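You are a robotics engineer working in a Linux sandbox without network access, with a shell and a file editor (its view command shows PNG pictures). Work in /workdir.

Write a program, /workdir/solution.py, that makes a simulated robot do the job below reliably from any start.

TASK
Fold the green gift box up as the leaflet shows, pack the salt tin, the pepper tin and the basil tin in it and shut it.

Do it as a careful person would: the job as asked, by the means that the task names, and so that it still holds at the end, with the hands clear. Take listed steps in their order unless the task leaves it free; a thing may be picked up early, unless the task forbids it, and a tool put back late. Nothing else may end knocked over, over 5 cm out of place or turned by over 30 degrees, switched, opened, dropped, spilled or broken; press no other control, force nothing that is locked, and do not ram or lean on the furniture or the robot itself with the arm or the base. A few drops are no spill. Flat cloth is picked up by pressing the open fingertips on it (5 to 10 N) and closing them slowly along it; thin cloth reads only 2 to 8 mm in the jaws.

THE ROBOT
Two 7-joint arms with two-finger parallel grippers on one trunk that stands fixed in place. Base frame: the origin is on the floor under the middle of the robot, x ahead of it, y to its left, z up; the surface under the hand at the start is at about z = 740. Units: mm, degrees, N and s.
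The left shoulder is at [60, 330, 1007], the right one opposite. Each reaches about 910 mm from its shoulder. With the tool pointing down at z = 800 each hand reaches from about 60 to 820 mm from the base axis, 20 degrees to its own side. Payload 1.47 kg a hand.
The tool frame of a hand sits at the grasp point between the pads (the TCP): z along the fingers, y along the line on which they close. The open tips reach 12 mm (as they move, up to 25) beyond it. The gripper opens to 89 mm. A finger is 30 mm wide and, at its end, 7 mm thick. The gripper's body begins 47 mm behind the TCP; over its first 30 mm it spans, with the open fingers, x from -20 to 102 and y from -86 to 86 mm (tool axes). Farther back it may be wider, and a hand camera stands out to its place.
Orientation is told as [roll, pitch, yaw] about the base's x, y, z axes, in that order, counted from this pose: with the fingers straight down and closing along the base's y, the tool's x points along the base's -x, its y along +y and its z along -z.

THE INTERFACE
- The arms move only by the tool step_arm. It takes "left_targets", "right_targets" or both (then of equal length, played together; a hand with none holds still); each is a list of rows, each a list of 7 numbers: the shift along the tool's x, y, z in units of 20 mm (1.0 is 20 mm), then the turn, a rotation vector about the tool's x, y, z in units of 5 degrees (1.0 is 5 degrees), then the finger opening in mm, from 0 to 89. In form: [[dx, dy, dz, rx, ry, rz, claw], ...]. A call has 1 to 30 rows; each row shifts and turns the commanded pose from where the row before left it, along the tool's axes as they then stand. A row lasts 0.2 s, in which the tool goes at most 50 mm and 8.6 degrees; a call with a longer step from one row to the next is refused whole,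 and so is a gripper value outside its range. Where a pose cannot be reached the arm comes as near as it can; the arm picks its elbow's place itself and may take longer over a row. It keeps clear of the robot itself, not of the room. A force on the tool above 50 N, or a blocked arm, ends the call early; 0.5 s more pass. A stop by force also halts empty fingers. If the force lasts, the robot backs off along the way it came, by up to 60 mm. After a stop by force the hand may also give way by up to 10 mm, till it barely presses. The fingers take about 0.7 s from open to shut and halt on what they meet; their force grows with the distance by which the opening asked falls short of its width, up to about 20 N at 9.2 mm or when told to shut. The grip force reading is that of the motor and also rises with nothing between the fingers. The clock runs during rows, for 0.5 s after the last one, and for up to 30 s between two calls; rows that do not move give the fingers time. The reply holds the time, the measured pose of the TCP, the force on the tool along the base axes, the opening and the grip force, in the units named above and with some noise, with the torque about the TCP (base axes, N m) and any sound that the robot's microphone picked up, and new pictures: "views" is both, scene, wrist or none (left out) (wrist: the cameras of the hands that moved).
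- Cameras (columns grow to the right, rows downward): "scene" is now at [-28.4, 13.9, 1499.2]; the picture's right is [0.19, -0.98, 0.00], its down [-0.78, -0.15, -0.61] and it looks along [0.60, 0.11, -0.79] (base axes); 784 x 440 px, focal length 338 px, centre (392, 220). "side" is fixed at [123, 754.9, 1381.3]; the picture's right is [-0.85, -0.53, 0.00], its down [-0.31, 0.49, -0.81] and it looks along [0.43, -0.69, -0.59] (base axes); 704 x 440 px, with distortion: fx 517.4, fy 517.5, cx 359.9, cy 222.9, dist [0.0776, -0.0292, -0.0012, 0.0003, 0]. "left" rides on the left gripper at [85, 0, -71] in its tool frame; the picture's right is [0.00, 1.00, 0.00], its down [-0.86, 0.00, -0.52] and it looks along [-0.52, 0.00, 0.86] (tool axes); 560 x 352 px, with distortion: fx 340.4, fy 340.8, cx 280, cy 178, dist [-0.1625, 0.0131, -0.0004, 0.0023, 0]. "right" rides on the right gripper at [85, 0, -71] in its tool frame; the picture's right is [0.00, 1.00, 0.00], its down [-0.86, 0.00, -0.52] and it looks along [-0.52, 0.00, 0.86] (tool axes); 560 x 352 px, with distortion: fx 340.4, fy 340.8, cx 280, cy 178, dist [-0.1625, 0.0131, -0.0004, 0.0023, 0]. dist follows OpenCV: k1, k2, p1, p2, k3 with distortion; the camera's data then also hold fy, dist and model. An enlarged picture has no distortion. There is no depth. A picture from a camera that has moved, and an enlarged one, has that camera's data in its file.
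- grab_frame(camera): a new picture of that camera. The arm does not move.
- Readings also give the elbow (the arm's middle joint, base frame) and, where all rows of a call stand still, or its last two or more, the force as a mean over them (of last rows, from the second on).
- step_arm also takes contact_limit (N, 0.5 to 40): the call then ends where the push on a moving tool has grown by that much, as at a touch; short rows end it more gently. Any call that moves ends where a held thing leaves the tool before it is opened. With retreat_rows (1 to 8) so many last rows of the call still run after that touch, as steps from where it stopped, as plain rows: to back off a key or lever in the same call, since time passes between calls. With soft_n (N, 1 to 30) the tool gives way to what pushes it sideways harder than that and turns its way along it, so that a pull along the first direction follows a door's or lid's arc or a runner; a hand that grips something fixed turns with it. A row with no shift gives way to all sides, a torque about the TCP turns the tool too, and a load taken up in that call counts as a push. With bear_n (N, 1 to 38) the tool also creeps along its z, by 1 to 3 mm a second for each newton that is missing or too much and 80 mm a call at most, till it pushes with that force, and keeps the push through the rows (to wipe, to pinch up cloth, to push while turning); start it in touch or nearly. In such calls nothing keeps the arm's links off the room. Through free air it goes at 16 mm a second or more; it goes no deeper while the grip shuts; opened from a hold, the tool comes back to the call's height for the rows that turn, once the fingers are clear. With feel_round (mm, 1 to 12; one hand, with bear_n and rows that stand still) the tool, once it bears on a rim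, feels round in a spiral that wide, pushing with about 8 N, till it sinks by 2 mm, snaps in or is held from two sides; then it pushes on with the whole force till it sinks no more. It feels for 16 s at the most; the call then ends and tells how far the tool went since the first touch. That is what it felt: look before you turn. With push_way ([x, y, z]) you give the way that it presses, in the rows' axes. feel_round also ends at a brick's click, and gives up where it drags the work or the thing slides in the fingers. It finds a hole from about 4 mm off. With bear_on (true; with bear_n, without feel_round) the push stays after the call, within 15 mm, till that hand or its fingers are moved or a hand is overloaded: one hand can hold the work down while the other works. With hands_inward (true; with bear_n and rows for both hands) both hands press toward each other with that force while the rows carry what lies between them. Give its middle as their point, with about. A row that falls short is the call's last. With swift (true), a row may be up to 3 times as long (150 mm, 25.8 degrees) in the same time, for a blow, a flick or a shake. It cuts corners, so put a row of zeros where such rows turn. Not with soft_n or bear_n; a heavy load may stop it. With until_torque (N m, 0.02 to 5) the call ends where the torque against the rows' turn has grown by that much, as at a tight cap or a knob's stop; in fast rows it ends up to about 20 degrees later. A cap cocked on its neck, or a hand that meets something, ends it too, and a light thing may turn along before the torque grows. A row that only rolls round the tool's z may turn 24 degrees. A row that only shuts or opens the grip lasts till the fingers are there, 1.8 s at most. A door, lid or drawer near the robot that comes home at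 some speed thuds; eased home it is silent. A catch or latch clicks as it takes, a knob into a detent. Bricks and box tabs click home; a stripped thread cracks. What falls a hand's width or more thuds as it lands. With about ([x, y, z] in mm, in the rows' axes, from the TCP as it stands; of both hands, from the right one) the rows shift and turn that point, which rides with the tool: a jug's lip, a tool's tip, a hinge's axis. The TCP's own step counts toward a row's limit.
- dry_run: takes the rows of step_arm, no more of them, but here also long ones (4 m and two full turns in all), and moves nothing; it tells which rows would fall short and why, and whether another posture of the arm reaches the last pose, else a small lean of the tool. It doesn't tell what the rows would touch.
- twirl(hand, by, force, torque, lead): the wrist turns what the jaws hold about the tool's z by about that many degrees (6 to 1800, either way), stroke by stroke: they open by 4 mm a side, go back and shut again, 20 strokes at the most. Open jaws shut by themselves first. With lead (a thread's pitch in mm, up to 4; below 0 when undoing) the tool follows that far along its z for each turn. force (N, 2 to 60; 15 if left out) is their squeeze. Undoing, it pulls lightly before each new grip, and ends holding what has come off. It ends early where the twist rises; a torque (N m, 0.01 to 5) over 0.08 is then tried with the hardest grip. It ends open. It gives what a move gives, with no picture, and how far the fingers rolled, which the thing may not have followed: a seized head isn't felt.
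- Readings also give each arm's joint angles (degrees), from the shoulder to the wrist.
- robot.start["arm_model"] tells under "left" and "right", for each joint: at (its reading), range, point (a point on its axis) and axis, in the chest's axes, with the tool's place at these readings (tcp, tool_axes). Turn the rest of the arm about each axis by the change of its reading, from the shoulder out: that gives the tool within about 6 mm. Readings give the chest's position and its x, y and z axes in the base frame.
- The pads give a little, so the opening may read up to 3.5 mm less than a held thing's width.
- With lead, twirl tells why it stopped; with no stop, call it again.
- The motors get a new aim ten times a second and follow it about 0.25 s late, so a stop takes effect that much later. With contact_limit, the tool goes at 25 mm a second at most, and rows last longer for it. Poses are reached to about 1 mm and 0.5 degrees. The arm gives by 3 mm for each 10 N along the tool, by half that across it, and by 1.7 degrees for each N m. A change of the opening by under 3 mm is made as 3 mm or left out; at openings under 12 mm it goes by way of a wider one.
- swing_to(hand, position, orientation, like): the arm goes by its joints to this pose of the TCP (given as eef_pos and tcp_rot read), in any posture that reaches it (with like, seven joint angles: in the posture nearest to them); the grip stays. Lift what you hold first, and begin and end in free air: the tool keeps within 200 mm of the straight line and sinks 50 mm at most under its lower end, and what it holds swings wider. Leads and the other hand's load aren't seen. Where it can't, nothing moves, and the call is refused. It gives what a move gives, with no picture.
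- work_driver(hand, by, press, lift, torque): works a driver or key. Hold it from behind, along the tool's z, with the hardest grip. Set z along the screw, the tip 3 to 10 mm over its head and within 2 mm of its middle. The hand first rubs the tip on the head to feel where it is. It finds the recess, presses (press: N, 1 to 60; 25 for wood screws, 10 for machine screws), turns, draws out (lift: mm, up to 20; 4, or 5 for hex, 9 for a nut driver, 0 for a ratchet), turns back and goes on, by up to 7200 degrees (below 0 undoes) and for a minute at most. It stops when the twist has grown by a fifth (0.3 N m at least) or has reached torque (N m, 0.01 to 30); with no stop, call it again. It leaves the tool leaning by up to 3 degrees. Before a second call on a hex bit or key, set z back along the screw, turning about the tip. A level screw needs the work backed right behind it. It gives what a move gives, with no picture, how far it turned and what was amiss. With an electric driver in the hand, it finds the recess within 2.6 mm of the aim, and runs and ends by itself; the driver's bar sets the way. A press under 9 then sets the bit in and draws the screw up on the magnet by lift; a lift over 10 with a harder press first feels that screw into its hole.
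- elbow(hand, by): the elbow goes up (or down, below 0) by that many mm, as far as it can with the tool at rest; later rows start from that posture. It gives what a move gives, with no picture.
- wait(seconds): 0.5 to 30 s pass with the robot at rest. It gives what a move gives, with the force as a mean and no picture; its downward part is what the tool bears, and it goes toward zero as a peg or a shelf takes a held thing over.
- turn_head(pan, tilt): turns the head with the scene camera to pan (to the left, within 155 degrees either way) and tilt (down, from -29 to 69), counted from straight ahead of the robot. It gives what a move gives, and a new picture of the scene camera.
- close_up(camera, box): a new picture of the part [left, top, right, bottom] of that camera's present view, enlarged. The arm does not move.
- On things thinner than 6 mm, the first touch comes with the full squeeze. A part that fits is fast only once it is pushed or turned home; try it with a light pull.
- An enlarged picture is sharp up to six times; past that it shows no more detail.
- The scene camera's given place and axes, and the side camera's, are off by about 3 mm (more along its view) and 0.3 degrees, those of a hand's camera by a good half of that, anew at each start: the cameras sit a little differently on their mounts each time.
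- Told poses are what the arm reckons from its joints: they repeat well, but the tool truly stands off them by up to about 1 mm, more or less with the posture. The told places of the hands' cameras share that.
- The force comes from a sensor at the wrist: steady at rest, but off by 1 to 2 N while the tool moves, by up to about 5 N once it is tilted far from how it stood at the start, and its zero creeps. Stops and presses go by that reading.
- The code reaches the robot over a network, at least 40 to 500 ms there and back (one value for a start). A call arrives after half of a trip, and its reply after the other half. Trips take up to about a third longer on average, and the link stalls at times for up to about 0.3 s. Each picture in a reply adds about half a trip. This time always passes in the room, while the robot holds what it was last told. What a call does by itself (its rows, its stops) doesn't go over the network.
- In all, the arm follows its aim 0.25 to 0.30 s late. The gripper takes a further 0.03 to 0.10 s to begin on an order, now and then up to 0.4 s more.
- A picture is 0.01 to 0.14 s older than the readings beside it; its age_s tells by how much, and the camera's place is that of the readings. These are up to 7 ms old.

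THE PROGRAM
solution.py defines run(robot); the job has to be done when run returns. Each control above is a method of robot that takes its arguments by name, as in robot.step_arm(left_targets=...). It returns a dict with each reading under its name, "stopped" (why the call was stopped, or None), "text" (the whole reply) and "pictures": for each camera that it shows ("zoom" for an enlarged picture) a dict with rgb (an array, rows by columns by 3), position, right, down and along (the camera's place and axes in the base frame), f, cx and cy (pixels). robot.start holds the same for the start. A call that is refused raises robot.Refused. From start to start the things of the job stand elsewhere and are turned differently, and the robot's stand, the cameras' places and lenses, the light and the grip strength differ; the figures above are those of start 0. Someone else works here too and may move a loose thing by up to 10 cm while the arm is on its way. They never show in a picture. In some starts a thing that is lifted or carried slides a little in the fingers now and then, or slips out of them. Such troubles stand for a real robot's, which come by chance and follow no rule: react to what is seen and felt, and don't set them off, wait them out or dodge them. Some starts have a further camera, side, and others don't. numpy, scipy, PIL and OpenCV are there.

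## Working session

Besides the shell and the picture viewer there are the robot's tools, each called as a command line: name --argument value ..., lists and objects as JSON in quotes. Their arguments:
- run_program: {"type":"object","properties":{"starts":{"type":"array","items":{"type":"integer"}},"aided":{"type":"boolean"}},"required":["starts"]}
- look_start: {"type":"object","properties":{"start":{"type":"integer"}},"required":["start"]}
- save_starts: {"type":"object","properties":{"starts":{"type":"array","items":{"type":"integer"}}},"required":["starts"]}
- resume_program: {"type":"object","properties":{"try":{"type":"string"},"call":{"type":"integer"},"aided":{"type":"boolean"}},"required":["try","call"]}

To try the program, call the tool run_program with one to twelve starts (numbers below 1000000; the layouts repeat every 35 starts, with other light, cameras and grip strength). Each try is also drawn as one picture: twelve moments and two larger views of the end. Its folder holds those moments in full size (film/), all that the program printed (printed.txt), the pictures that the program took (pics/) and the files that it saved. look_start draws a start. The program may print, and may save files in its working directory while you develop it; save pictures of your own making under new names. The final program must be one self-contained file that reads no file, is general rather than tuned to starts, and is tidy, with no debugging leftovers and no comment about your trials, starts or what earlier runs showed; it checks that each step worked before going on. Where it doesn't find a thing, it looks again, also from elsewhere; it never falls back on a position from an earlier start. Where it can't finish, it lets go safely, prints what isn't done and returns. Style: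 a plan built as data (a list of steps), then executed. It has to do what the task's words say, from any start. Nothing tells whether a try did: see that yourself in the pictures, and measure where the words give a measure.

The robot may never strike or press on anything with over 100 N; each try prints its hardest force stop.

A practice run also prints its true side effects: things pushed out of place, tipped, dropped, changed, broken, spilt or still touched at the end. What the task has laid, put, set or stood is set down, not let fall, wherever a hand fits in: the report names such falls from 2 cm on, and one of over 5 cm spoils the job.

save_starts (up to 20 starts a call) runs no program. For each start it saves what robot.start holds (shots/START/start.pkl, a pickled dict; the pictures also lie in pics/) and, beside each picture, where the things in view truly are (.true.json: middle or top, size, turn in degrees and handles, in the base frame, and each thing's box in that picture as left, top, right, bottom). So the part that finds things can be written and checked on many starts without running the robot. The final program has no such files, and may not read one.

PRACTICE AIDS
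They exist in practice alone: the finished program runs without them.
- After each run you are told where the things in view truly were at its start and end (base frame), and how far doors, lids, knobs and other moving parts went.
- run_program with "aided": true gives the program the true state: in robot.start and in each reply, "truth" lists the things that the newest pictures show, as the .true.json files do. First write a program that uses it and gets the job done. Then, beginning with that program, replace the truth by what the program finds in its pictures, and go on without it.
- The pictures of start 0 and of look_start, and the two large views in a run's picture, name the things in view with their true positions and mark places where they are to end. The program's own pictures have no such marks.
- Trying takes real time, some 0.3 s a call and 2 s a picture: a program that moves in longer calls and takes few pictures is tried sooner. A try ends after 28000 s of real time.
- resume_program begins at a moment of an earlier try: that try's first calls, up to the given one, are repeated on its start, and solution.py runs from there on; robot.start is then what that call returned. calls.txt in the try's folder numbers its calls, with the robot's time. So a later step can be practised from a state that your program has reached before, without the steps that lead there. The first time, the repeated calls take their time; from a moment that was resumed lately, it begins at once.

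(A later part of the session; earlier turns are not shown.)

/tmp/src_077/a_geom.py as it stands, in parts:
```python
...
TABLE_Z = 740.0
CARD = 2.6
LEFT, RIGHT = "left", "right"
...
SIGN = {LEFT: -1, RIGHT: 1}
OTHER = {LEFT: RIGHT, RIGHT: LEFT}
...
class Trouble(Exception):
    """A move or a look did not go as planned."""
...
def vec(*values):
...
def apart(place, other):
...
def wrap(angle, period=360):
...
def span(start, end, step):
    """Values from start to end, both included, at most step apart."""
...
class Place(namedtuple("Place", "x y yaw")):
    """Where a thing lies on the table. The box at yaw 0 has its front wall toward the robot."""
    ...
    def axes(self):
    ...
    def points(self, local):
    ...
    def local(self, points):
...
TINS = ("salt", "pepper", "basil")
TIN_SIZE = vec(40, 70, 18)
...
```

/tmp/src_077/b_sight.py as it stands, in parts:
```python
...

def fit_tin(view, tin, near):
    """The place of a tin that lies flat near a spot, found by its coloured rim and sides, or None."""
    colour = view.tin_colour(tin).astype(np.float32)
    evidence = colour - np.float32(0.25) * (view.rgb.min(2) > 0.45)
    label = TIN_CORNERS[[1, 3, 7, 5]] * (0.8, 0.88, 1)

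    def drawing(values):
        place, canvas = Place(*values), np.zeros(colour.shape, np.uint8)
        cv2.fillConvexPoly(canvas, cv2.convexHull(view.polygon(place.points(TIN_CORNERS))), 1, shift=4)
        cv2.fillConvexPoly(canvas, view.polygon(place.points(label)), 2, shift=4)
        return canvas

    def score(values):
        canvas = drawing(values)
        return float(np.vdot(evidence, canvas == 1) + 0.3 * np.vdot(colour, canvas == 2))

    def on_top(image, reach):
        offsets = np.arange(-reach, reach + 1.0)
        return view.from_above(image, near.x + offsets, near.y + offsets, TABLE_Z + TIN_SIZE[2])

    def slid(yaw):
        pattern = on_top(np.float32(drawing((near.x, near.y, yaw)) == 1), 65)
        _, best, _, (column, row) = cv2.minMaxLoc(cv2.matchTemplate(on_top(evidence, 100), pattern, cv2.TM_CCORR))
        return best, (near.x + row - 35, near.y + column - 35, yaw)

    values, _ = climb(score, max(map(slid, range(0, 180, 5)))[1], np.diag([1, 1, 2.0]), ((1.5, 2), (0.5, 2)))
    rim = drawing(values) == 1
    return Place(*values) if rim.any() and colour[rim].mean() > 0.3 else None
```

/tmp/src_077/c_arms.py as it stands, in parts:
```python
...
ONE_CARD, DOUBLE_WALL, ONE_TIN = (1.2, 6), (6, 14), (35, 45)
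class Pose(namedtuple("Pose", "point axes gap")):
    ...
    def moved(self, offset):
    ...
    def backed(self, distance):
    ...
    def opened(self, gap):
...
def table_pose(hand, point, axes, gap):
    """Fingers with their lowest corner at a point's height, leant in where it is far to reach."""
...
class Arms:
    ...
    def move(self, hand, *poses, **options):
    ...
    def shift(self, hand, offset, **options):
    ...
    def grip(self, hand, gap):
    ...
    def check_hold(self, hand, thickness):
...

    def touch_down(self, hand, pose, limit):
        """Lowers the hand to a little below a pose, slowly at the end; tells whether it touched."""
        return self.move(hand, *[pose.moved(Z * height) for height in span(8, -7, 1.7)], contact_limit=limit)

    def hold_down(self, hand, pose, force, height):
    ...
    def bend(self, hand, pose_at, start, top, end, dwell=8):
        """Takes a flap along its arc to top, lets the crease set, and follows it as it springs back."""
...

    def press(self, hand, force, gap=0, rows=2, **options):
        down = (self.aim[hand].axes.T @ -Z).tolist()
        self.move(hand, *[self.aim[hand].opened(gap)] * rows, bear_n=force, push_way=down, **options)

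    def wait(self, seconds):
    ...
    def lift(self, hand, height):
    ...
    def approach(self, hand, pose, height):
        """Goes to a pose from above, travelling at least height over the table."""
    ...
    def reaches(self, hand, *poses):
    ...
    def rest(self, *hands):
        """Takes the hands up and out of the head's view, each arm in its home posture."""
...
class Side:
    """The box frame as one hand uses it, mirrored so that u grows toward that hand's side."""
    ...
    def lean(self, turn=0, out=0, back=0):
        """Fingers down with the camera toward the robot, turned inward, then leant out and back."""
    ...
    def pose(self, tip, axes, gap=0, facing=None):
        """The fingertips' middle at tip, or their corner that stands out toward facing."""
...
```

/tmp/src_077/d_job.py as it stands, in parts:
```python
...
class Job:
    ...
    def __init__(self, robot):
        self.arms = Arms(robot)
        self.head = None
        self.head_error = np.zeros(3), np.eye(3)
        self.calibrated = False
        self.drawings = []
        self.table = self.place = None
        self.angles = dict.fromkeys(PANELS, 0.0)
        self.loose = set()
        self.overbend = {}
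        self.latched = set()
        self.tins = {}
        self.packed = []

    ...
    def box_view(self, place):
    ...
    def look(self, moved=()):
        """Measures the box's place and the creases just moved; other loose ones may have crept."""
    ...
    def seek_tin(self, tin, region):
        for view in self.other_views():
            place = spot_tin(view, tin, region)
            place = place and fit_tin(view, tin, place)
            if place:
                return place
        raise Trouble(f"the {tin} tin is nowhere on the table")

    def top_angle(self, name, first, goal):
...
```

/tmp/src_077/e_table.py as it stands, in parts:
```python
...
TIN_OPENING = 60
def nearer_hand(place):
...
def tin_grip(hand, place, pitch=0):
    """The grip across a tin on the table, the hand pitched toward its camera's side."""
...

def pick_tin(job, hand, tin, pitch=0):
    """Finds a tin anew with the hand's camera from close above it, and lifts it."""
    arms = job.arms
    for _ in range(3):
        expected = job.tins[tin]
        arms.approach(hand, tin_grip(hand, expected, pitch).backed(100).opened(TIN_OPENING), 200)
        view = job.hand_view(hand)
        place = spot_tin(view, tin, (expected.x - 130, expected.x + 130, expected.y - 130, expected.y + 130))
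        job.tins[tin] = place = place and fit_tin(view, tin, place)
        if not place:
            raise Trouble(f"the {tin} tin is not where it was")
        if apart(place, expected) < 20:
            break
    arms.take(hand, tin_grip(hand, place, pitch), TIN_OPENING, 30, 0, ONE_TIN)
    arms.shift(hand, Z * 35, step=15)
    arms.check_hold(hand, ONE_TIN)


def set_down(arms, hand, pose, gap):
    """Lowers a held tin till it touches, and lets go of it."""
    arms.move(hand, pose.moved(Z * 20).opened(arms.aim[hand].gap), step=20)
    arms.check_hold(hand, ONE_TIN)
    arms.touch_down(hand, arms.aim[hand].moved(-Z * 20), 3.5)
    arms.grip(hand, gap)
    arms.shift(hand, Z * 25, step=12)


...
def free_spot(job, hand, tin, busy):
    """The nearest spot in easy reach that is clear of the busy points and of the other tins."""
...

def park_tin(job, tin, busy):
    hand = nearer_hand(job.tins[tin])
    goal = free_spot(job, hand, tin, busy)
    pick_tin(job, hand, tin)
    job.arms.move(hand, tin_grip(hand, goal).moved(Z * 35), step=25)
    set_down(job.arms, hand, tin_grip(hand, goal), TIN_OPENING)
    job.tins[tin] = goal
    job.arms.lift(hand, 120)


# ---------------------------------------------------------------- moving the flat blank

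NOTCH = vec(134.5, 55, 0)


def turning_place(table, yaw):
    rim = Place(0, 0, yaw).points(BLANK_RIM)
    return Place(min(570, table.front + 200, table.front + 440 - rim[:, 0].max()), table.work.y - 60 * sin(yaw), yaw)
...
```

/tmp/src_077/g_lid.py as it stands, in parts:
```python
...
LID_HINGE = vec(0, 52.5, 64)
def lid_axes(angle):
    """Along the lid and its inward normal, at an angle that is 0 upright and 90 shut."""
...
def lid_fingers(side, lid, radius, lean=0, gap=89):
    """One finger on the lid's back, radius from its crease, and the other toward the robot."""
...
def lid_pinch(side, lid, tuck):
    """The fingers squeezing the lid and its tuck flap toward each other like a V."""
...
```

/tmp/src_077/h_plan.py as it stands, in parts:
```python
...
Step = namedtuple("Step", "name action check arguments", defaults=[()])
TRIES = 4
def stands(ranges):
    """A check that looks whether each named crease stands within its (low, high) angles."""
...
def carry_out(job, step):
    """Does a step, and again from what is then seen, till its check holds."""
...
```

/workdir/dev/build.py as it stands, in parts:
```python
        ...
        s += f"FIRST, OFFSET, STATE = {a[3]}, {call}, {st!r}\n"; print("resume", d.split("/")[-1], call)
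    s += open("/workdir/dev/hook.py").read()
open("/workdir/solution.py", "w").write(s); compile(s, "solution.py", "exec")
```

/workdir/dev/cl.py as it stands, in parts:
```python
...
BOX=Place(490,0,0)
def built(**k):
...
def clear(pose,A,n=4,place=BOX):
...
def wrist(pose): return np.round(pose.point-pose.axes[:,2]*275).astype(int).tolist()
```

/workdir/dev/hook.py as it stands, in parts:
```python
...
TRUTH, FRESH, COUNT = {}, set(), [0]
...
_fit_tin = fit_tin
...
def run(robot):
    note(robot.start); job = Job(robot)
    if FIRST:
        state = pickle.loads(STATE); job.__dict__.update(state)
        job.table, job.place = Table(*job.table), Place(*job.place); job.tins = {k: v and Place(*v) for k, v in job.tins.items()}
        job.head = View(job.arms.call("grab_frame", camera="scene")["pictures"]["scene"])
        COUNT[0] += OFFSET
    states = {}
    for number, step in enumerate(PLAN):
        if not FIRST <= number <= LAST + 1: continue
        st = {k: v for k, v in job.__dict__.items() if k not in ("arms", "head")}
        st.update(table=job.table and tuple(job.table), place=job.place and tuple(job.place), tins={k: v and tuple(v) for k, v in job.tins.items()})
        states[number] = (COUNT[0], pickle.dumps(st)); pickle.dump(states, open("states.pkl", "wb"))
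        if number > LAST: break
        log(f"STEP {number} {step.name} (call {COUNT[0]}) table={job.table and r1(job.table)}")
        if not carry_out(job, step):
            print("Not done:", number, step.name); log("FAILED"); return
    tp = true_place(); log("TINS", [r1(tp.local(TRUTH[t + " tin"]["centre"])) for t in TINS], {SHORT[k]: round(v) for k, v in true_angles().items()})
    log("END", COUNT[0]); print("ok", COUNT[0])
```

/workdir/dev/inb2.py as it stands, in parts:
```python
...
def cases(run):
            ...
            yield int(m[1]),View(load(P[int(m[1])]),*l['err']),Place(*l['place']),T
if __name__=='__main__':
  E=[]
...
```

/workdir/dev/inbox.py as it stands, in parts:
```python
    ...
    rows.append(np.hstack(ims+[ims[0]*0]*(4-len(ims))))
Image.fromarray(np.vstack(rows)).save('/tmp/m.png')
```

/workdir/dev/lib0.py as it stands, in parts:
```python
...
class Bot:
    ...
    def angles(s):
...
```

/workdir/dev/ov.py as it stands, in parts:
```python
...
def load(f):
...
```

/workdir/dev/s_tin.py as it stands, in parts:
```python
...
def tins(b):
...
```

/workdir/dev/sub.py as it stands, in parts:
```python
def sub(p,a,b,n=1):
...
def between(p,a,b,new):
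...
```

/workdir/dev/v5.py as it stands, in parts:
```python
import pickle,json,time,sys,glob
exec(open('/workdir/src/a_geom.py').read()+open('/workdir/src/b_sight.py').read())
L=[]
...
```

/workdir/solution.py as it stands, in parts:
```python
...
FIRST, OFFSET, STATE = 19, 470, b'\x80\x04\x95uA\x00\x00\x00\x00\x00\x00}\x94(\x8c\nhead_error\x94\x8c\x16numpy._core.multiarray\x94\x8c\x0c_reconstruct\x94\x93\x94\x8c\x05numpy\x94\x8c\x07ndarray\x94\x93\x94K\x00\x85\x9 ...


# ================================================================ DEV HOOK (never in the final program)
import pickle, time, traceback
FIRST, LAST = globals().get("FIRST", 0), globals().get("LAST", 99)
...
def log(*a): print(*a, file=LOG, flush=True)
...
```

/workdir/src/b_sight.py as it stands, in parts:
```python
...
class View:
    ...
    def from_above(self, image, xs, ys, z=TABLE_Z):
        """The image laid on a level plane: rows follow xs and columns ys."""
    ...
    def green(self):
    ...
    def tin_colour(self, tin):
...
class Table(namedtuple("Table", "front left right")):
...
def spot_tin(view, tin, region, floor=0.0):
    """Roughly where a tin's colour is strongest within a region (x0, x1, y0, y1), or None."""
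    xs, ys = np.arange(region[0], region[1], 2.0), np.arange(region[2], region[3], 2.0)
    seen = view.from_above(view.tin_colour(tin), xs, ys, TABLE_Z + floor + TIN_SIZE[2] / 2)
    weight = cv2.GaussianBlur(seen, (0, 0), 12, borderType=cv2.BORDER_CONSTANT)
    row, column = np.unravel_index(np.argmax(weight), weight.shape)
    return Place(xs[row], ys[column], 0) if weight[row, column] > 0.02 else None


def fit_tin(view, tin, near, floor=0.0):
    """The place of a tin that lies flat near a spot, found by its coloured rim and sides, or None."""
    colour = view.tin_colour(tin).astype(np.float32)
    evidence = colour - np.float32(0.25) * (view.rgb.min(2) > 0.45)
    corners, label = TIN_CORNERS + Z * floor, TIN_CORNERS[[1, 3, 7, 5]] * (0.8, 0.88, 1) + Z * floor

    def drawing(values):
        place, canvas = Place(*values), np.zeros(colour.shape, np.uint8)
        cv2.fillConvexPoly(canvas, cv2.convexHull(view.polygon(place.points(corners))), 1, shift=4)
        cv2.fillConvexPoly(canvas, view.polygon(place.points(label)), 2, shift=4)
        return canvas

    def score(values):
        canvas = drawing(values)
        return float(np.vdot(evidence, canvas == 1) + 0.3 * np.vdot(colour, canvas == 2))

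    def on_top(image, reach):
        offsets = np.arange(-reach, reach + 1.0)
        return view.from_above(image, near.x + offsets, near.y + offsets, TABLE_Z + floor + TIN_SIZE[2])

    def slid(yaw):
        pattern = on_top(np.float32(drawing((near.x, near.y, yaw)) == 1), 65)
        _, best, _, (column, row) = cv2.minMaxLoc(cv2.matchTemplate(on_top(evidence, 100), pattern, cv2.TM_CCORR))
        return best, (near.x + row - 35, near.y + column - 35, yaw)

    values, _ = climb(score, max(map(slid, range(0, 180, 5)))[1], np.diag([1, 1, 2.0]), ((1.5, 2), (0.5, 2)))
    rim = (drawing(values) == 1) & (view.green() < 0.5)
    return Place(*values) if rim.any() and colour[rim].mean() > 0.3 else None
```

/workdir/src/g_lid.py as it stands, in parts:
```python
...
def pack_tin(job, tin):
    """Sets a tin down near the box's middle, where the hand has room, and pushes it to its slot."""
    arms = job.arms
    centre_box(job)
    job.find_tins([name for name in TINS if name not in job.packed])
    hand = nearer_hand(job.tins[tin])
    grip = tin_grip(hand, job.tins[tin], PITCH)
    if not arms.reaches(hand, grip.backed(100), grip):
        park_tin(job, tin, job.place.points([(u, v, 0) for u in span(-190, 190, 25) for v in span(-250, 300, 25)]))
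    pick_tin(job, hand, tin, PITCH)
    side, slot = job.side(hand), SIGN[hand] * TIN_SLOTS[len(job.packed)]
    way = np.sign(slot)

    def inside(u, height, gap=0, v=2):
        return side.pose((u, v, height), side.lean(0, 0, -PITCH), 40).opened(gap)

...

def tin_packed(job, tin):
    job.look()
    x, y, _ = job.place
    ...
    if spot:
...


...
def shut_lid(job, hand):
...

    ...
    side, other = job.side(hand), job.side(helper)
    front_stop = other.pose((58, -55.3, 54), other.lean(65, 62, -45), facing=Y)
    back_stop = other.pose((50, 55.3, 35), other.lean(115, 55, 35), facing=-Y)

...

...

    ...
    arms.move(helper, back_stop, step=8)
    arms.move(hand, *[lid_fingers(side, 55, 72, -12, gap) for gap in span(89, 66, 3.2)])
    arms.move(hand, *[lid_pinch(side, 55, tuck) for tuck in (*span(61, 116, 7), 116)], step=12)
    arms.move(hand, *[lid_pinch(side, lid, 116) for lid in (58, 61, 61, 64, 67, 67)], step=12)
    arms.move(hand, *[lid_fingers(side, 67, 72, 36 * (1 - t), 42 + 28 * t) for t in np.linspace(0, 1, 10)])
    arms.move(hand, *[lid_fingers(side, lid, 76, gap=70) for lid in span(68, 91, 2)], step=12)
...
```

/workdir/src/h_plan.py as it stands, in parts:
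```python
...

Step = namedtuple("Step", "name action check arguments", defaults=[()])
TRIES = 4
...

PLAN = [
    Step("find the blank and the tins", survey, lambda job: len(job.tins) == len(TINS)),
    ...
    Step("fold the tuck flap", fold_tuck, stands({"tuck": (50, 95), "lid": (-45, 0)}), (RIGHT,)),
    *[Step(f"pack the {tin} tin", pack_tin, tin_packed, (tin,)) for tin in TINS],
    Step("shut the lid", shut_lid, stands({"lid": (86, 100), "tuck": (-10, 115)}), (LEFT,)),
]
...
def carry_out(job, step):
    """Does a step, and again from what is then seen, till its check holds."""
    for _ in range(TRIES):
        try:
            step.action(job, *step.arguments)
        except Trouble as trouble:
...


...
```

```bash
cd /workdir; cat > /tmp/a.py <<'EOF'
src=open('/workdir/dev/inb2.py').read().split("if __name__")[0]; exec(src)
import inspect
s=open('/workdir/src/b_sight.py').read(); s=s[s.index('def fit_tin'):].replace("return Place(*values) if rim.any() and colour[rim].mean() > 0.3 else None","return Place(*values), colour[rim].mean()")
exec(s)
ims=[]
for run in ['077_start%d'%k for k in (37,40,41,43,44,45,46,47,49,53,54)]:
    c,v,pl,T=list(cases(run))[-1]; out=[]
    for tin,t in T.items():
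        x,y,_=pl; sp=spot_tin(v,tin,(x-55,x+55,y-85,y+85),CARD); f,m=fit_tin(v,tin,sp,CARD)
        out.append(f"{tin[0]} {np.round([*(pl.local(f.origin)[:2]-t[:2]),wrap(f.yaw-pl.yaw-t[2],180)]).astype(int).tolist()} {m:.2f}")
    print(run,*out)
    if run[-2:] in('40','41','53'):
        xs,ys=x+np.arange(60,-50,-.4),y+np.arange(100,-100,-.4)
        a=np.clip(v.from_above(v.rgb,xs,ys,TABLE_Z+20.6)*230,0,255); b=np.dstack([v.from_above(v.tin_colour(t).astype(np.float32),xs,ys,TABLE_Z+20.6) for t in ('pepper','basil','salt')])*255
        ims.append(np.vstack([a,b]).astype(np.uint8))
Image.fromarray(np.hstack(ims)).save('/tmp/m.png')
EOF
python3 /tmp/a.py
```

```text
077_start37 s [-1, 0, 0] 0.62 p [0, 1, 1] 0.35 b [0, 0, 2] 0.69
077_start40 s [-1, 2, 0] 0.50 p [0, 2, -1] 0.29 b [1, 1, -1] 0.58
077_start41 s [1, 1, -1] 0.54 p [1, 1, 0] 0.19 b [1, 1, 0] 0.61
077_start43 s [0, 0, 0] 0.56 p [1, 0, 0] 0.39 b [0, -1, 0] 0.70
077_start44 s [1, 1, 0] 0.55 p [0, 0, 0] 0.31 b [1, 0, 0] 0.62
077_start45 s [0, 2, 0] 0.59 p [0, 1, -1] 0.33 b [1, 2, 0] 0.67
077_start46 s [0, 1, 0] 0.51 p [0, 1, 1] 0.28 b [0, 1, -2] 0.67
077_start47 s [0, 1, 1] 0.64 p [1, 2, 1] 0.37 b [1, 2, 1] 0.76
077_start49 s [0, 1, 0] 0.51 p [1, 0, 0] 0.50 b [0, 0, 0] 0.64
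077_start53 s [-1, 1, -2] 0.61 p [0, 2, 0] 0.23 b [0, 2, 1] 0.65
077_start54 s [0, 1, 0] 0.50 p [0, 0, 0] 0.40 b [0, -1, 0] 0.63
```

View /tmp/m.png

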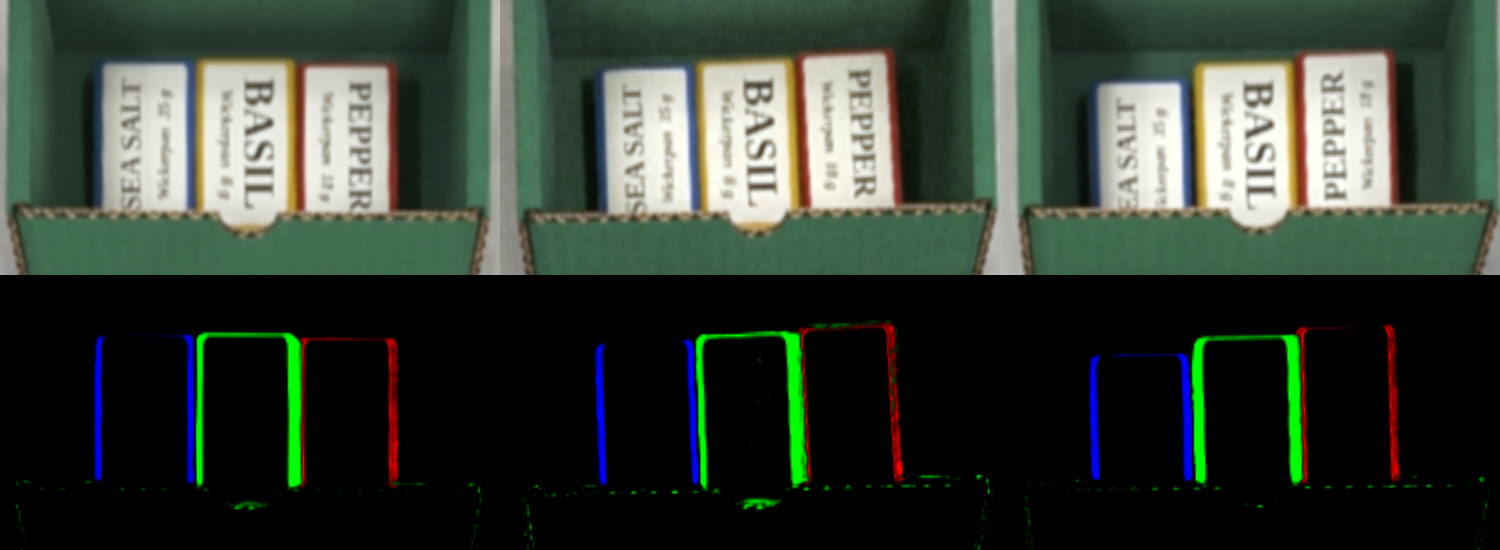

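```bash
cd /workdir; cat > /tmp/a.py <<'EOF'
exec(open('/workdir/dev/cl.py').read())
s=Side(RIGHT,BOX)
for turn,out,back in((0,0,-12),(0,-12,-12),(0,-20,-12),(0,-20,0),(90,0,-12),(90,-15,0),(0,0,-22)):
  for u,v in((56,-8),(56,5),(25,-8)):
    p=s.pose((u,v,20.6),s.lean(turn,out,back),facing=-Z)
    print(turn,out,back,u,v,clear(p,built(lid=-10),4).replace('right ','r.'))
print('rod')
def rod(lid,r,d,ax,u):
    a,i=lid_axes(lid); p=LID_HINGE+X*u+a*r+i*d
    return s.pose(p,ax,facing=lid_axes(lid+115)[1])
for ax,nm in((s.lean(0,72,-45),'0,72,-45'),(s.lean(0,65,-40),'0,65,-40'),(s.lean(-15,70,-50),'-15,70,-50')):
  print(nm,wrist(rod(78,98,16,ax,55)))
  for lid,r,tu in((80,115,100),(80,99,113),(70,99,113),(50,99,113),(0,99,113),(-45,99,113)):
    print('  ',lid,r,clear(rod(lid,r,15,ax,55),built(lid=lid,tuck=tu),5).replace('right ','r.'))
  for lid,r,d in((52,105,45),(52,99,15),(60,105,35)):
    print('  a',lid,r,d,clear(rod(lid,r,d,ax,55),built(lid=lid,tuck=55),5).replace('right ','r.'))
EOF
python3 /tmp/a.py
```

```text
0 0 -12 56 -8 r.wing/body2:-8 r.wing/bump:-5 r.wing/body:-1 r.top/kn:7
0 0 -12 56 5 r.wing/body2:-17 r.wing/body:-13 r.wing/bump:-5 tuck/wrist:1
0 0 -12 25 -8 r.wing/body:-1 r.wing/body2:-1 r.top/link:11 r.inner/link:11
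0 -12 -12 56 -8 r.wing/body2:-7 r.wing/body:-1 r.top/kn:10 r.inner/kn:10
0 -12 -12 56 5 r.wing/body:-14 r.wing/body2:-13 tuck/wrist:-2 r.wing/link:-1
0 -12 -12 25 -8 r.wing/body:10 tuck/wrist:11 tuck/bump:14 r.wing/link:16
0 -20 -12 56 -8 r.wing/body:-2 r.wing/body2:2 r.wing/link:8 tuck/wrist:11
0 -20 -12 56 5 r.wing/body:-8 r.wing/link:-3 tuck/wrist:-2 r.wing/body2:1
0 -20 -12 25 -8 left wing/body2:6 tuck/wrist:11 tuck/bump:15 tuck/body2:17
0 -20 0 56 -8 tuck/wrist:-10 r.wing/body:-5 tuck/body2:-2 r.wing/body2:1
0 -20 0 56 5 tuck/wrist:-23 r.wing/body:-8 tuck/body2:-7 r.wing/link:-2
0 -20 0 25 -8 tuck/wrist:-10 tuck/body2:-2 left wing/body2:3 lid/bump:14
90 0 -12 56 -8 r.wing/body2:-11 r.wing/body:-2 front/link:2 r.top/tip:8
90 0 -12 56 5 r.wing/body2:-17 r.wing/body:-2 r.wing/bump:-2 tuck/body2:1
90 0 -12 25 -8 front/link:2 r.wing/bump:10 tuck/body2:14 left wing/cam:14
90 -15 0 56 -8 tuck/wrist:-10 tuck/body2:-8 r.wing/bump:-5 r.inner/tip:-4
90 -15 0 56 5 tuck/wrist:-17 r.wing/bump:-16 tuck/body2:-12 r.inner/tip:-4
90 -15 0 25 -8 tuck/wrist:-10 tuck/body2:-7 left wing/cam:4 left top/cam:8
0 0 -22 56 -8 r.wing/bump:-4 r.outer/link:7 r.top/kn:7 r.top/link:7
0 0 -22 56 5 r.wing/bump:-5 r.wing/body2:-1 r.wing/body:3 r.outer/link:7
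0 0 -22 25 -8 r.top/link:9 r.inner/link:9 r.wing/body2:10 r.outer/link:15
rod
0,72,-45 [340, -324, 892]
   80 115 front/tip:6 tuck/tip:11 r.top/tip:12 r.outer/tip:15 lid/tip:16
   80 99 front/tip:-4 tuck/tip:0 r.top/tip:0 r.inner/tip:2 r.outer/tip:3
   70 99 tuck/tip:0 lid/tip:4 r.wing/tip:12 front/tip:15 lid/kn:17
   50 99 tuck/tip:1 lid/tip:8 r.wing/tip:13 lid/kn:21 r.wing/kn:23
   0 99 tuck/tip:-1 r.wing/tip:12 lid/tip:15 r.wing/kn:16 tuck/kn:21
   -45 99 tuck/tip:-2 r.wing/tip:6 lid/tip:9 r.wing/kn:16 tuck/kn:19
  a 52 105 45 tuck/tip:4 tuck/kn:15 front/tip:27 r.wing/tip:28 tuck/link:31
  a 52 99 15 tuck/tip:-5 lid/tip:8 tuck/kn:13 r.wing/tip:13 lid/kn:21
  a 60 105 35 tuck/tip:-4 tuck/kn:15 front/tip:20 r.wing/tip:24 r.outer/kn:26
0,65,-40 [329, -308, 923]
   80 115 front/tip:6 tuck/tip:11 r.top/tip:14 lid/tip:16 r.outer/tip:17
   80 99 front/tip:-4 tuck/tip:0 r.top/tip:4 lid/tip:5 r.inner/tip:5
   70 99 tuck/tip:0 lid/tip:5 r.wing/tip:13 front/tip:14 lid/kn:17
   50 99 tuck/tip:1 lid/tip:9 r.wing/tip:15 lid/kn:22 tuck/kn:24
   0 99 tuck/tip:-1 lid/tip:10 r.wing/tip:14 r.wing/kn:19 tuck/kn:22
   -45 99 tuck/tip:-1 r.wing/tip:8 lid/tip:10 r.wing/kn:16 tuck/kn:18
  a 52 105 45 tuck/tip:2 tuck/kn:13 front/tip:27 tuck/link:29 r.wing/tip:29
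  a 52 99 15 tuck/tip:-5 lid/tip:8 tuck/kn:13 r.wing/tip:15 lid/kn:21
  a 60 105 35 tuck/tip:-5 tuck/kn:13 front/tip:20 r.wing/tip:25 lid/tip:28
-15,70,-50 [315, -311, 899]
   80 115 front/tip:9 tuck/tip:12 table/cam:16 lid/tip:17 r.top/tip:19
   80 99 front/tip:-2 tuck/tip:0 lid/tip:6 r.outer/kn:8 r.top/kn:8
   70 99 tuck/tip:1 lid/tip:8 front/tip:9 r.wing/tip:14 lid/kn:19
   50 99 tuck/tip:1 lid/tip:12 r.wing/tip:15 lid/kn:24 r.wing/kn:24
   0 99 tuck/tip:0 lid/tip:3 r.wing/tip:13 r.wing/kn:21 tuck/kn:23
   -45 99 tuck/tip:-2 r.wing/tip:6 lid/tip:13 r.wing/kn:15 tuck/kn:16
  a 52 105 45 tuck/tip:4 tuck/kn:15 front/tip:24 r.wing/tip:29 tuck/link:31
  a 52 99 15 tuck/tip:-5 lid/tip:12 tuck/kn:12 r.wing/tip:15 lid/kn:23
  a 60 105 35 tuck/tip:-3 tuck/kn:14 front/tip:17 r.wing/tip:26 r.outer/kn:27
```

```bash
cd /workdir; cat > /tmp/a.py <<'EOF'
exec(open('/workdir/dev/cl.py').read())
s=Side(RIGHT,BOX)
for turn,out,back in((0,0,-22),(0,-8,-20),(0,-15,-20),(0,0,-28),(0,-8,-25)):
  for u,v in((50,-16),(50,-5),(40,-28),(-45,-16),(0,-16)):
    p=s.pose((u,v,20.6),s.lean(turn,out,back),facing=-Z)
    print(turn,out,back,u,v,clear(p,built(lid=-12),3).replace('right ','r.'), '|',clear(p.backed(50),built(lid=-12),1), wrist(p.backed(100)))
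EOF
python3 /tmp/a.py; grep -h "shut_lid/approach R" runs/077_start4[1345]/trace.txt | grep -v short | sed -n '1,8p' | cut -c1-120
```

```text
0 0 -22 50 -16 r.wing/bump:6 r.outer/link:7 r.top/link:7 | front/tip:17 [339, -50, 1137]
0 0 -22 50 -5 r.wing/bump:1 r.outer/link:7 r.top/link:7 | right wing/kn:23 [350, -50, 1137]
0 0 -22 40 -28 front/kn:6 r.outer/link:7 r.top/link:7 | front/tip:6 [327, -40, 1137]
0 0 -22 -45 -16 left outer/link:7 left top/link:7 left inner/link:7 | front/tip:17 [339, 45, 1137]
0 0 -22 0 -16 front/kn:17 floor/tip:18 front/body:20 | front/tip:18 [339, 0, 1137]
0 -8 -20 50 -16 r.wing/bump:11 r.top/link:12 r.inner/link:12 | front/tip:19 [353, -3, 1139]
0 -8 -20 50 -5 r.wing/body2:7 r.wing/bump:10 r.wing/body:11 | right wing/kn:24 [364, -3, 1139]
0 -8 -20 40 -28 front/kn:8 front/tip:10 front/link:11 | front/tip:8 [341, 7, 1139]
0 -8 -20 -45 -16 left wing/bump:0 left outer/link:3 left top/link:3 | front/tip:19 [353, 92, 1139]
0 -8 -20 0 -16 front/body:17 floor/tip:18 front/kn:19 | front/tip:19 [353, 47, 1139]
0 -15 -20 50 -16 front/body:12 r.top/link:17 r.inner/link:17 | front/tip:19 [356, 42, 1131]
0 -15 -20 50 -5 r.wing/body:9 r.wing/body2:9 r.top/link:17 | tuck/bump:25 [367, 42, 1131]
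0 -15 -20 40 -28 front/kn:7 front/body:8 front/link:10 | front/tip:8 [344, 52, 1131]
0 -15 -20 -45 -16 left outer/link:-1 left top/link:-1 left wing/bump:-1 | front/tip:19 [356, 137, 1131]
0 -15 -20 0 -16 left wing/body2:11 front/body:12 floor/tip:18 | front/tip:19 [356, 92, 1131]
0 0 -28 50 -16 r.outer/link:5 r.top/link:5 r.inner/link:5 | front/tip:11 [300, -50, 1121]
0 0 -28 50 -5 r.outer/link:5 r.top/link:5 r.inner/link:5 | front/tip:21 [311, -50, 1121]
0 0 -28 40 -28 front/kn:1 r.outer/link:5 r.top/link:5 | front/tip:1 [288, -40, 1121]
0 0 -28 -45 -16 left outer/link:5 left top/link:5 left inner/link:5 | front/tip:11 [300, 45, 1121]
0 0 -28 0 -16 front/kn:12 front/link:15 front/body:16 | front/tip:12 [300, 0, 1121]
0 -8 -25 50 -16 r.top/link:11 r.inner/link:11 r.outer/link:12 | front/tip:14 [320, -5, 1127]
0 -8 -25 50 -5 r.top/link:11 r.inner/link:11 r.wing/bump:11 | front/tip:24 [331, -5, 1127]
0 -8 -25 40 -28 front/kn:3 front/link:6 front/tip:7 | front/tip:3 [308, 5, 1127]
0 -8 -25 -45 -16 left outer/link:1 left top/link:1 left inner/link:2 | front/tip:14 [320, 90, 1127]
0 -8 -25 0 -16 front/body:12 front/kn:14 front/link:17 | front/tip:15 [320, 45, 1127]
  [434] t=873.4 shut_lid/approach R p=[394, -151, 890] F=[1, 0, 1] g=0.0 q=[-94, 57, 70, 168, -67, -13, -84]  | fr=90 ba
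  [435] t=874.6 shut_lid/approach R p=[394, -151, 815] F=[0, 0, 1] g=0.0 q=[-73, 58, 47, 164, -61, -29, -99]  | fr=90 ba
  [435] t=893.7 shut_lid/approach R p=[383, -129, 890] F=[0, 0, 1] g=0.0 q=[-98, 84, 70, 162, -116, 13, -43]  | fr=90 ba
  [436] t=894.8 shut_lid/approach R p=[384, -129, 815] F=[0, 0, 1] g=0.0 q=[-96, 92, 54, 155, -131, 13, -46]  | fr=90 ba
  [435] t=985.8 shut_lid/approach R p=[389, -174, 891] F=[-1, 0, 0] g=0.0 q=[-113, 90, 68, 167, -91, 22, -75]  | fr=90 b
  [436] t=987.1 shut_lid/approach R p=[389, -175, 815] F=[-1, 0, 0] g=0.0 q=[-109, 93, 52, 160, -105, 17, -78]  | fr=90 
  [454] t=1009.3 shut_lid/approach R p=[380, -152, 891] F=[0, 1, 0] g=0.0 q=[-106, 84, 68, 166, -104, 13, -59]  | fr=90 
  [455] t=1010.6 shut_lid/approach R p=[380, -151, 815] F=[0, 0, 0] g=0.0 q=[-102, 91, 52, 158, -121, 12, -60]  | fr=90 
```

```bash
cd /workdir; python3 - <<'EOF'
exec(open('dev/sub.py').read())
# --- sight
sub('b_sight.py','''    rim = (drawing(values) == 1) & (view.green() < 0.5)
    return Place(*values) if rim.any() and colour[rim].mean() > 0.3 else None''','''    whole = drawing(values)
    shown = whole * (view.green() < 0.5)
    if (shown > 0).sum() > 0.4 * (whole > 0).sum() and colour[shown == 1].mean() > (0.1 if floor else 0.3):
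        return Place(*values)
    return None''')
sub('b_sight.py','weight[row, column] > 0.02','weight[row, column] > (0.005 if floor else 0.02)')
# --- arms
sub('c_arms.py','''    def touch_down(self, hand, pose, limit):
        """Lowers the hand to a little below a pose, slowly at the end; tells whether it touched."""
        return self.move(hand, *[pose.moved(Z * height) for height in span(8, -7, 1.7)], contact_limit=limit)
''','''    def touch_down(self, hand, pose, limit, slow_from=8):
        """Lowers the hand to a little below a pose, slowly at the end; tells whether it touched."""
        return self.move(hand, *[pose.moved(Z * height) for height in span(slow_from, -7, 1.7)], contact_limit=limit)
''')
# --- table
sub('e_table.py','''def pick_tin(job, hand, tin, pitch=0):''','''def cramped(job, tin):
    """Whether another tin or the folded box leaves the open fingers no room beside a tin."""
    place = job.tins[tin]
    u, v, _ = job.place.local(place.origin)
    return (any(apart(place, job.tins[other]) < 70 for other in TINS if other != tin)
            or bool(job.latched) and abs(u) < 180 and abs(v - 20) < 170)


def drag_tin(arms, hand, pose, offset):
    """Sets the shut fingertips on a tin's top at a pose, and draws the tin along."""
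    arms.approach(hand, pose.moved(Z * 28).backed(90), 200)
    arms.move(hand, pose.moved(Z * 28), step=20)
    if not arms.touch_down(hand, pose, 2.5, slow_from=26):
        raise Trouble(f"the {hand} hand found no tin under it")
    arms.press(hand, 5)
    arms.move(hand, arms.aim[hand].moved(offset), step=5, bear_n=5, push_way=arms.downward(hand))
    arms.shift(hand, Z * 20, step=10)
    arms.move(hand, arms.aim[hand].backed(90))


def pick_tin(job, hand, tin, pitch=0):''')
sub('c_arms.py','''    def press(self, hand, force, gap=0, rows=2, **options):
        down = (self.aim[hand].axes.T @ -Z).tolist()
        self.move(hand, *[self.aim[hand].opened(gap)] * rows, bear_n=force, push_way=down, **options)
''','''    def downward(self, hand):
        return (self.aim[hand].axes.T @ -Z).tolist()

    def press(self, hand, force, gap=0, rows=2, **options):
        self.move(hand, *[self.aim[hand].opened(gap)] * rows, bear_n=force, push_way=self.downward(hand), **options)
''')
sub('e_table.py','''        job.tins[tin] = place = place and fit_tin(view, tin, place)
        if not place:
            raise Trouble(f"the {tin} tin is not where it was")
''','''        place = place and fit_tin(view, tin, place)
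        job.tins[tin] = place or expected
        if not place or cramped(job, tin):
            raise Trouble(f"the {tin} tin is not where it was")
''')
sub('e_table.py','''    arms.move(hand, pose.moved(Z * 20).opened(arms.aim[hand].gap), step=20)
    arms.check_hold(hand, ONE_TIN)
''','''    arms.check_hold(hand, ONE_TIN)
    arms.move(hand, pose.moved(Z * 20).opened(arms.aim[hand].gap), step=20)
    arms.check_hold(hand, ONE_TIN)
''')
between('e_table.py','def park_tin','\n\n# ---','''def park_tin(job, tin, busy):
    """Takes a tin to a free spot; one that cannot be gripped where it lies is dragged there."""
    arms, place = job.arms, job.tins[tin]
    hand = nearer_hand(place)
    goal = free_spot(job, hand, tin, busy)
    if cramped(job, tin):
        side = Side(hand, place._replace(yaw=0))
        top = table_pose(hand, place.points(Z * TIN_SIZE[2]), side.lean(0, 22), 0)
        drag_tin(arms, hand, top, goal.origin - place.origin)
        goal = goal._replace(yaw=place.yaw)
    else:
        pick_tin(job, hand, tin)
        arms.move(hand, tin_grip(hand, goal).moved(Z * 35), step=25)
        set_down(arms, hand, tin_grip(hand, goal), TIN_OPENING)
    job.tins[tin] = goal
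    arms.lift(hand, 120)
''')
# --- packing
sub('g_lid.py','''    if not arms.reaches(hand, grip.backed(100), grip):''','''    if cramped(job, tin) or not arms.reaches(hand, grip.backed(100), grip):''')
between('g_lid.py','def tin_packed','\n\n# ---','''def look_inside(job):
    """Finds the tins that are in the open box; tells where they lie in its frame, from left to right."""
    job.look()
    view, (x, y, _), spots = job.box_view(job.place), job.place, []
    for tin in TINS:
        place = spot_tin(view, tin, (x - 55, x + 55, y - 85, y + 85), CARD)
        place = place and fit_tin(view, tin, place, CARD)
        if place and (abs(job.place.local(place.origin)[:2]) < (75, 50)).all():
            job.tins[tin] = place
            job.packed.add(tin)
            spots.append(job.place.local(place.origin))
    return sorted(spots, key=lambda spot: spot[0])


def tin_packed(job, tin):
    look_inside(job)
    return tin in job.packed


def strays(job):
    """Packed tins that are in the way of the next tin or of the lid's flaps, with where they belong."""
    spots, result = look_inside(job), []
    for rank, spot in enumerate(spots):
        u, v, _ = spot
        if len(job.packed) == len(TINS):
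            goal, fine = np.clip(u, -41, 41), abs(u) < 49
        else:
            way = np.sign(u) if len(spots) == 1 else 2 * rank - 1
            goal, fine = 53 * way, u * way > 48
        if not fine or v < -8:
            result.append((spot, vec(goal, 3, 0)))
    return result


def line_up(job):
    for spot, goal in strays(job):
        hand = RIGHT if spot[0] + goal[0] > 0 else LEFT
        side, u = job.side(hand), SIGN[hand] * spot[0]
        top = (u - np.clip(u / 5, 0, 10), np.clip(-16, spot[1] - 24, spot[1]), CARD + TIN_SIZE[2])
        drag_tin(job.arms, hand, side.pose(top, side.lean(0, -8, -20), facing=-Z), job.place.axes @ (goal - spot))
        job.arms.rest(hand)
''')
sub('d_job.py','self.packed = []','self.packed = set()')
# --- shutting
sub('g_lid.py','other.pose((58, -55.3, 54), other.lean(65, 62, -45), facing=Y)','other.pose((62, -55.3, 54), other.lean(65, 62, -30), facing=Y)')
sub('g_lid.py','other.pose((50, 55.3, 35)','other.pose((50, 54, 35)')
between('g_lid.py','''    arms.move(hand, *[lid_fingers(side, 55, 72, -12, gap)''','''    arms.move(hand, *[lid_fingers(side, 67, 72, 36''','''    arms.move(hand, *[lid_fingers(side, 55 - 6 * t, 72, -12 - 6 * t, 89 - 23 * t) for t in np.linspace(0, 1, 9)])
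    arms.move(hand, *[lid_pinch(side, 49, tuck) for tuck in (*span(61, 122, 7), 122)], step=12)
    arms.move(hand, *[lid_pinch(side, lid, min(122, 183 - lid)) for lid in (52, 55, 58, 61, 64, 67, 67)], step=12)
''')
s=open('src/g_lid.py').read()
s+='''

def open_lid(job, hand):
    """Sweeps a half shut lid open with level fingers, from under its tuck flap or rubbing on its face."""
    arms, holder = job.arms, OTHER[hand]
    side, other = job.side(hand), job.side(holder)

    def pose_at(lid):
        along, inward = lid_axes(lid)
        tip = LID_HINGE + X * 55 + along * 101 + inward * 11
        return side.pose(tip, side.lean(0, 68, -42), facing=lid_axes(lid + 115)[1])

    if job.angles["lid"] > 0:
        arms.hold_down(holder, other.pose((87, -45, 65.6), other.lean(0, 55), facing=-Z), 22, 160)
        arms.approach(hand, pose_at(79).moved(side.way(60, -15, 0)), 120)
        arms.move(hand, pose_at(79).moved(side.way(0, -15, 0)), pose_at(79), step=8)
        arms.bend(hand, pose_at, 79, -45, -22, dwell=3)
        arms.shift(hand, side.way(70, 0, 10), step=10)
        arms.rest(hand)
        arms.shift(holder, Z * 25, step=6)
'''
open('src/g_lid.py','w').write(s)
# --- plan
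sub('h_plan.py','''Step = namedtuple("Step", "name action check arguments", defaults=[()])''','''Step = namedtuple("Step", "name action check arguments before_retry", defaults=[(), ()])''')
sub('h_plan.py','''PLAN = [''','''LINE_UP = Step("line the tins up in the box", line_up, lambda job: not strays(job))
REOPEN = Step("open the lid again", open_lid, stands({"lid": (-45, 0), "tuck": (45, 100)}), (RIGHT,))
PLAN = [''')
sub('h_plan.py','''    *[Step(f"pack the {tin} tin", pack_tin, tin_packed, (tin,)) for tin in TINS],
    Step("shut the lid", shut_lid, stands({"lid": (86, 100), "tuck": (-10, 115)}), (LEFT,)),''','''    *[step for tin in TINS for step in (Step(f"pack the {tin} tin", pack_tin, tin_packed, (tin,)), LINE_UP)],
    Step("shut the lid", shut_lid, stands({"lid": (86, 100), "tuck": (-10, 115)}), (LEFT,), (REOPEN, LINE_UP)),''')
sub('h_plan.py','''    for _ in range(TRIES):
        try:
''','''    for attempt in range(TRIES):
        if attempt and not all(carry_out(job, repair) for repair in step.before_retry):
            break
        try:
''')
sub('/workdir/dev/hook.py','''def fit_tin(view, tin, near):
    p = _fit_tin(view, tin, near);''','''def fit_tin(view, tin, near, floor=0.0):
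    p = _fit_tin(view, tin, near, floor);''')
sub('/workdir/dev/hook.py','''        COUNT[0] += OFFSET
''','''        COUNT[0] += OFFSET; job.packed = set(job.packed)
        if "experiment" in globals(): return experiment(job)
''')
EOF
cat > /tmp/a.py <<'EOF'
src=open('/workdir/dev/inb2.py').read().split("if __name__")[0]; exec(src)
bad=n=0
for run in ['077_start%d'%k for k in (37,40,41,43,44,45,46,47,49,52,53,54)]+['075_start%d'%k for k in (13,15,17,36,39,51)]:
  try:
    for c,v,pl,T in cases(run):
        for tin,t in T.items():
            x,y,_=pl; sp=spot_tin(v,tin,(x-55,x+55,y-85,y+85),CARD); f=sp and fit_tin(v,tin,sp,CARD)
            inside=bool(f) and (abs(pl.local(f.origin)[:2])<(75,50)).all(); n+=1
            if inside!=(abs(t[0])<80) or inside and abs(pl.local(f.origin)[:2]-t[:2]).max()>5: bad+=1; print(run,c,tin,t,f and pl.local(f.origin).round())
  except Exception as e: print(run,e)
print(n,bad)
EOF
python3 /tmp/a.py
python3 -c "
import pickle; L=pickle.load(open('/workdir/dev/layouts.pkl','rb')); print(type(L), (list(L.items()) if isinstance(L,dict) else L)[:2])"
```

```text
077_start53 392 salt [-53.0, -6.0, 1] [-54.   0.   0.]
077_start53 420 salt [-54.0, -6.0, 1] [-54.  -0.   0.]
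237 2
<class 'list'> [((np.float64(390.0), np.float64(440.0), np.float64(-350.0)), (633.0, 2.0, 130.0), {'salt': (478.0, 387.0, -159.0), 'pepper': (525.0, -264.0, 123.0), 'basil': (675.0, -268.0, -125.0)}), ((np.float64(390.0), np.float64(500.0), np.float64(-288.0)), (528.0, 142.0, -7.0), {'salt': (709.0, 337.0, -150.0), 'pepper': (610.0, -196.0, -70.0), 'basil': (698.0, -133.0, 119.0)})]
```

```bash
cd /workdir; cat > dev/x2.py <<'EOF'

def experiment(job):
    global strays
    real = strays
    def fake(job):
        s = look_inside(job)
        return [(s[2], vec(59, -6, 0)), (s[1], vec(17, -6, 0))]
    strays = fake; line_up(job); strays = real
    log("STEP drags done"); look_inside(job)
    ok = carry_out(job, PLAN[-1]); log("RESULT", ok); print(ok)
EOF
python3 dev/build.py dev 22 077_start47 19; cat dev/x2.py >> solution.py
```

```text
resume 077_start47 470
```

resume_program --try "077_start47" --call 470 --aided true

```text
start 47: the program ran to its end; ended at 1308 s after 170 calls; force stops 0; side effects: none; picture: runs/079_start47/film.png
truly, at the start (base frame, mm): green gift box middle [561.0, 48.0, 741.0], turned -37.0 degrees; salt tin middle [457.0, 231.0, 749.0], turned -25.0 degrees; green gift box inside top [563.0, 52.0, 743.0], turned -37.0 degrees; pepper tin middle [722.0, -286.0, 749.0], turned 45.0 degrees; basil tin middle [455.0, -413.0, 749.0], turned -82.0 degrees; green gift box left outer wall middle [465.0, 120.0, 741.0], turned to -0.0 degrees (shut 90.0, open 0.0); green gift box left wall top middle [437.0, 141.0, 741.0], turned to 0.0 degrees (shut 90.0, open 0.0); green gift box left inner wall middle [409.0, 161.0, 741.0], turned to 0.0 degrees (shut 90.0, open 0.0); green gift box left front ear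 middle [424.0, 46.0, 741.0], turned to -0.0 degrees (shut 90.0, open 0.0); green gift box left back ear middle [524.0, 181.0, 741.0], turned to 0.0 degrees (shut 90.0, open 0.0); green gift box front wall middle [510.0, -20.0, 741.0], turned to 0.0 degrees (shut 90.0, open 0.0); green gift box back wall middle [612.0, 117.0, 741.0], turned to -0.0 degrees (shut 90.0, open 0.0); green gift box left lid wing middle [582.0, 244.0, 741.0], turned to 0.0 degrees (shut 90.0, open 0.0); green gift box lid middle [662.0, 185.0, 741.0], turned to -0.0 degrees (shut 90.0, open 0.0); green gift box right front ear middle [598.0, -84.0, 741.0], turned to -0.0 degrees (shut 90.0, open 0.0); green gift box right outer wall middle [657.0, -23.0, 741.0], turned to -0.0 degrees (shut 90.0, open 0.0)
truly, at the end (base frame, mm): green gift box middle [461.0, -19.0, 741.0], turned -94.0 degrees; salt tin middle [468.0, 25.0, 752.0], turned -5.0 degrees; green gift box inside top [465.0, -19.0, 743.0], turned -94.0 degrees; pepper tin middle [457.0, -68.0, 752.0], turned 178.0 degrees; basil tin middle [459.0, -23.0, 752.0], turned -3.0 degrees; green gift box right wall top middle [455.0, -104.0, 805.0], turned to 90.3 degrees (shut 90.0, open 0.0); green gift box right lid wing middle [452.0, -96.0, 794.0], turned to 88.7 degrees (shut 90.0, open 0.0); green gift box right outer wall middle [454.0, -107.0, 773.0], turned to 89.6 degrees (shut 90.0, open 0.0); green gift box right inner wall middle [455.0, -100.0, 774.0], turned to 89.1 degrees (shut 90.0, open 0.0); green gift box left wall top middle [467.0, 66.0, 804.0], turned to 92.9 degrees (shut 90.0, open 0.0); green gift box left lid wing middle [463.0, 58.0, 794.0], turned to 91.1 degrees (shut 90.0, open 0.0); green gift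 box left outer wall middle [467.0, 69.0, 773.0], turned to 89.6 degrees (shut 90.0, open 0.0); green gift box left inner wall middle [467.0, 62.0, 773.0], turned to 86.4 degrees (shut 90.0, open 0.0); green gift box lid middle [463.0, -19.0, 816.0], turned to 76.3 degrees (shut 90.0, open 0.0); green gift box tuck flap middle [411.0, -15.0, 800.0], turned to 100.3 degrees (shut 90.0, open 0.0); green gift box back wall middle [514.0, -23.0, 773.0], turned to 90.8 degrees (shut 90.0, open 0.0)
truly, parts that move: green gift box left outer wall turns from 90 (shut) to 0 (open) degrees: -0 at the start, -0 to 90.4 on the way, 89.6 at the end; green gift box left wall top turns from 90 (shut) to 0 (open) degrees: 0 at the start, 0 to 92.9 on the way, 92.9 at the end; green gift box left inner wall turns from 90 (shut) to 0 (open) degrees: 0 at the start, 0 to 86.5 on the way, 86.4 at the end; green gift box left front ear turns from 90 (shut) to 0 (open) degrees: -0 at the start, -0 to -0 on the way, -0 at the end; green gift box left back ear turns from 90 (shut) to 0 (open) degrees: 0 at the start, 0 to 0 on the way, 0 at the end; green gift box front wall turns from 90 (shut) to 0 (open) degrees: 0 at the start, 0 to 90 on the way, 89.1 at the end; green gift box back wall turns from 90 (shut) to 0 (open) degrees: -0 at the start, -0 to 91.2 on the way, 90.8 at the end; green gift box left lid wing turns from 90 (shut) to 0 (open) degrees: 0 at the start, 0 to 91.3 on the way, 91.1 at the end
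Trouble in 'open the lid again': a pose is out of reach
Trouble in 'open the lid again': a pose is out of reach
Trouble in 'open the lid again': a pose is out of reach
Trouble in 'open the lid again': a pose is out of reach
False
```

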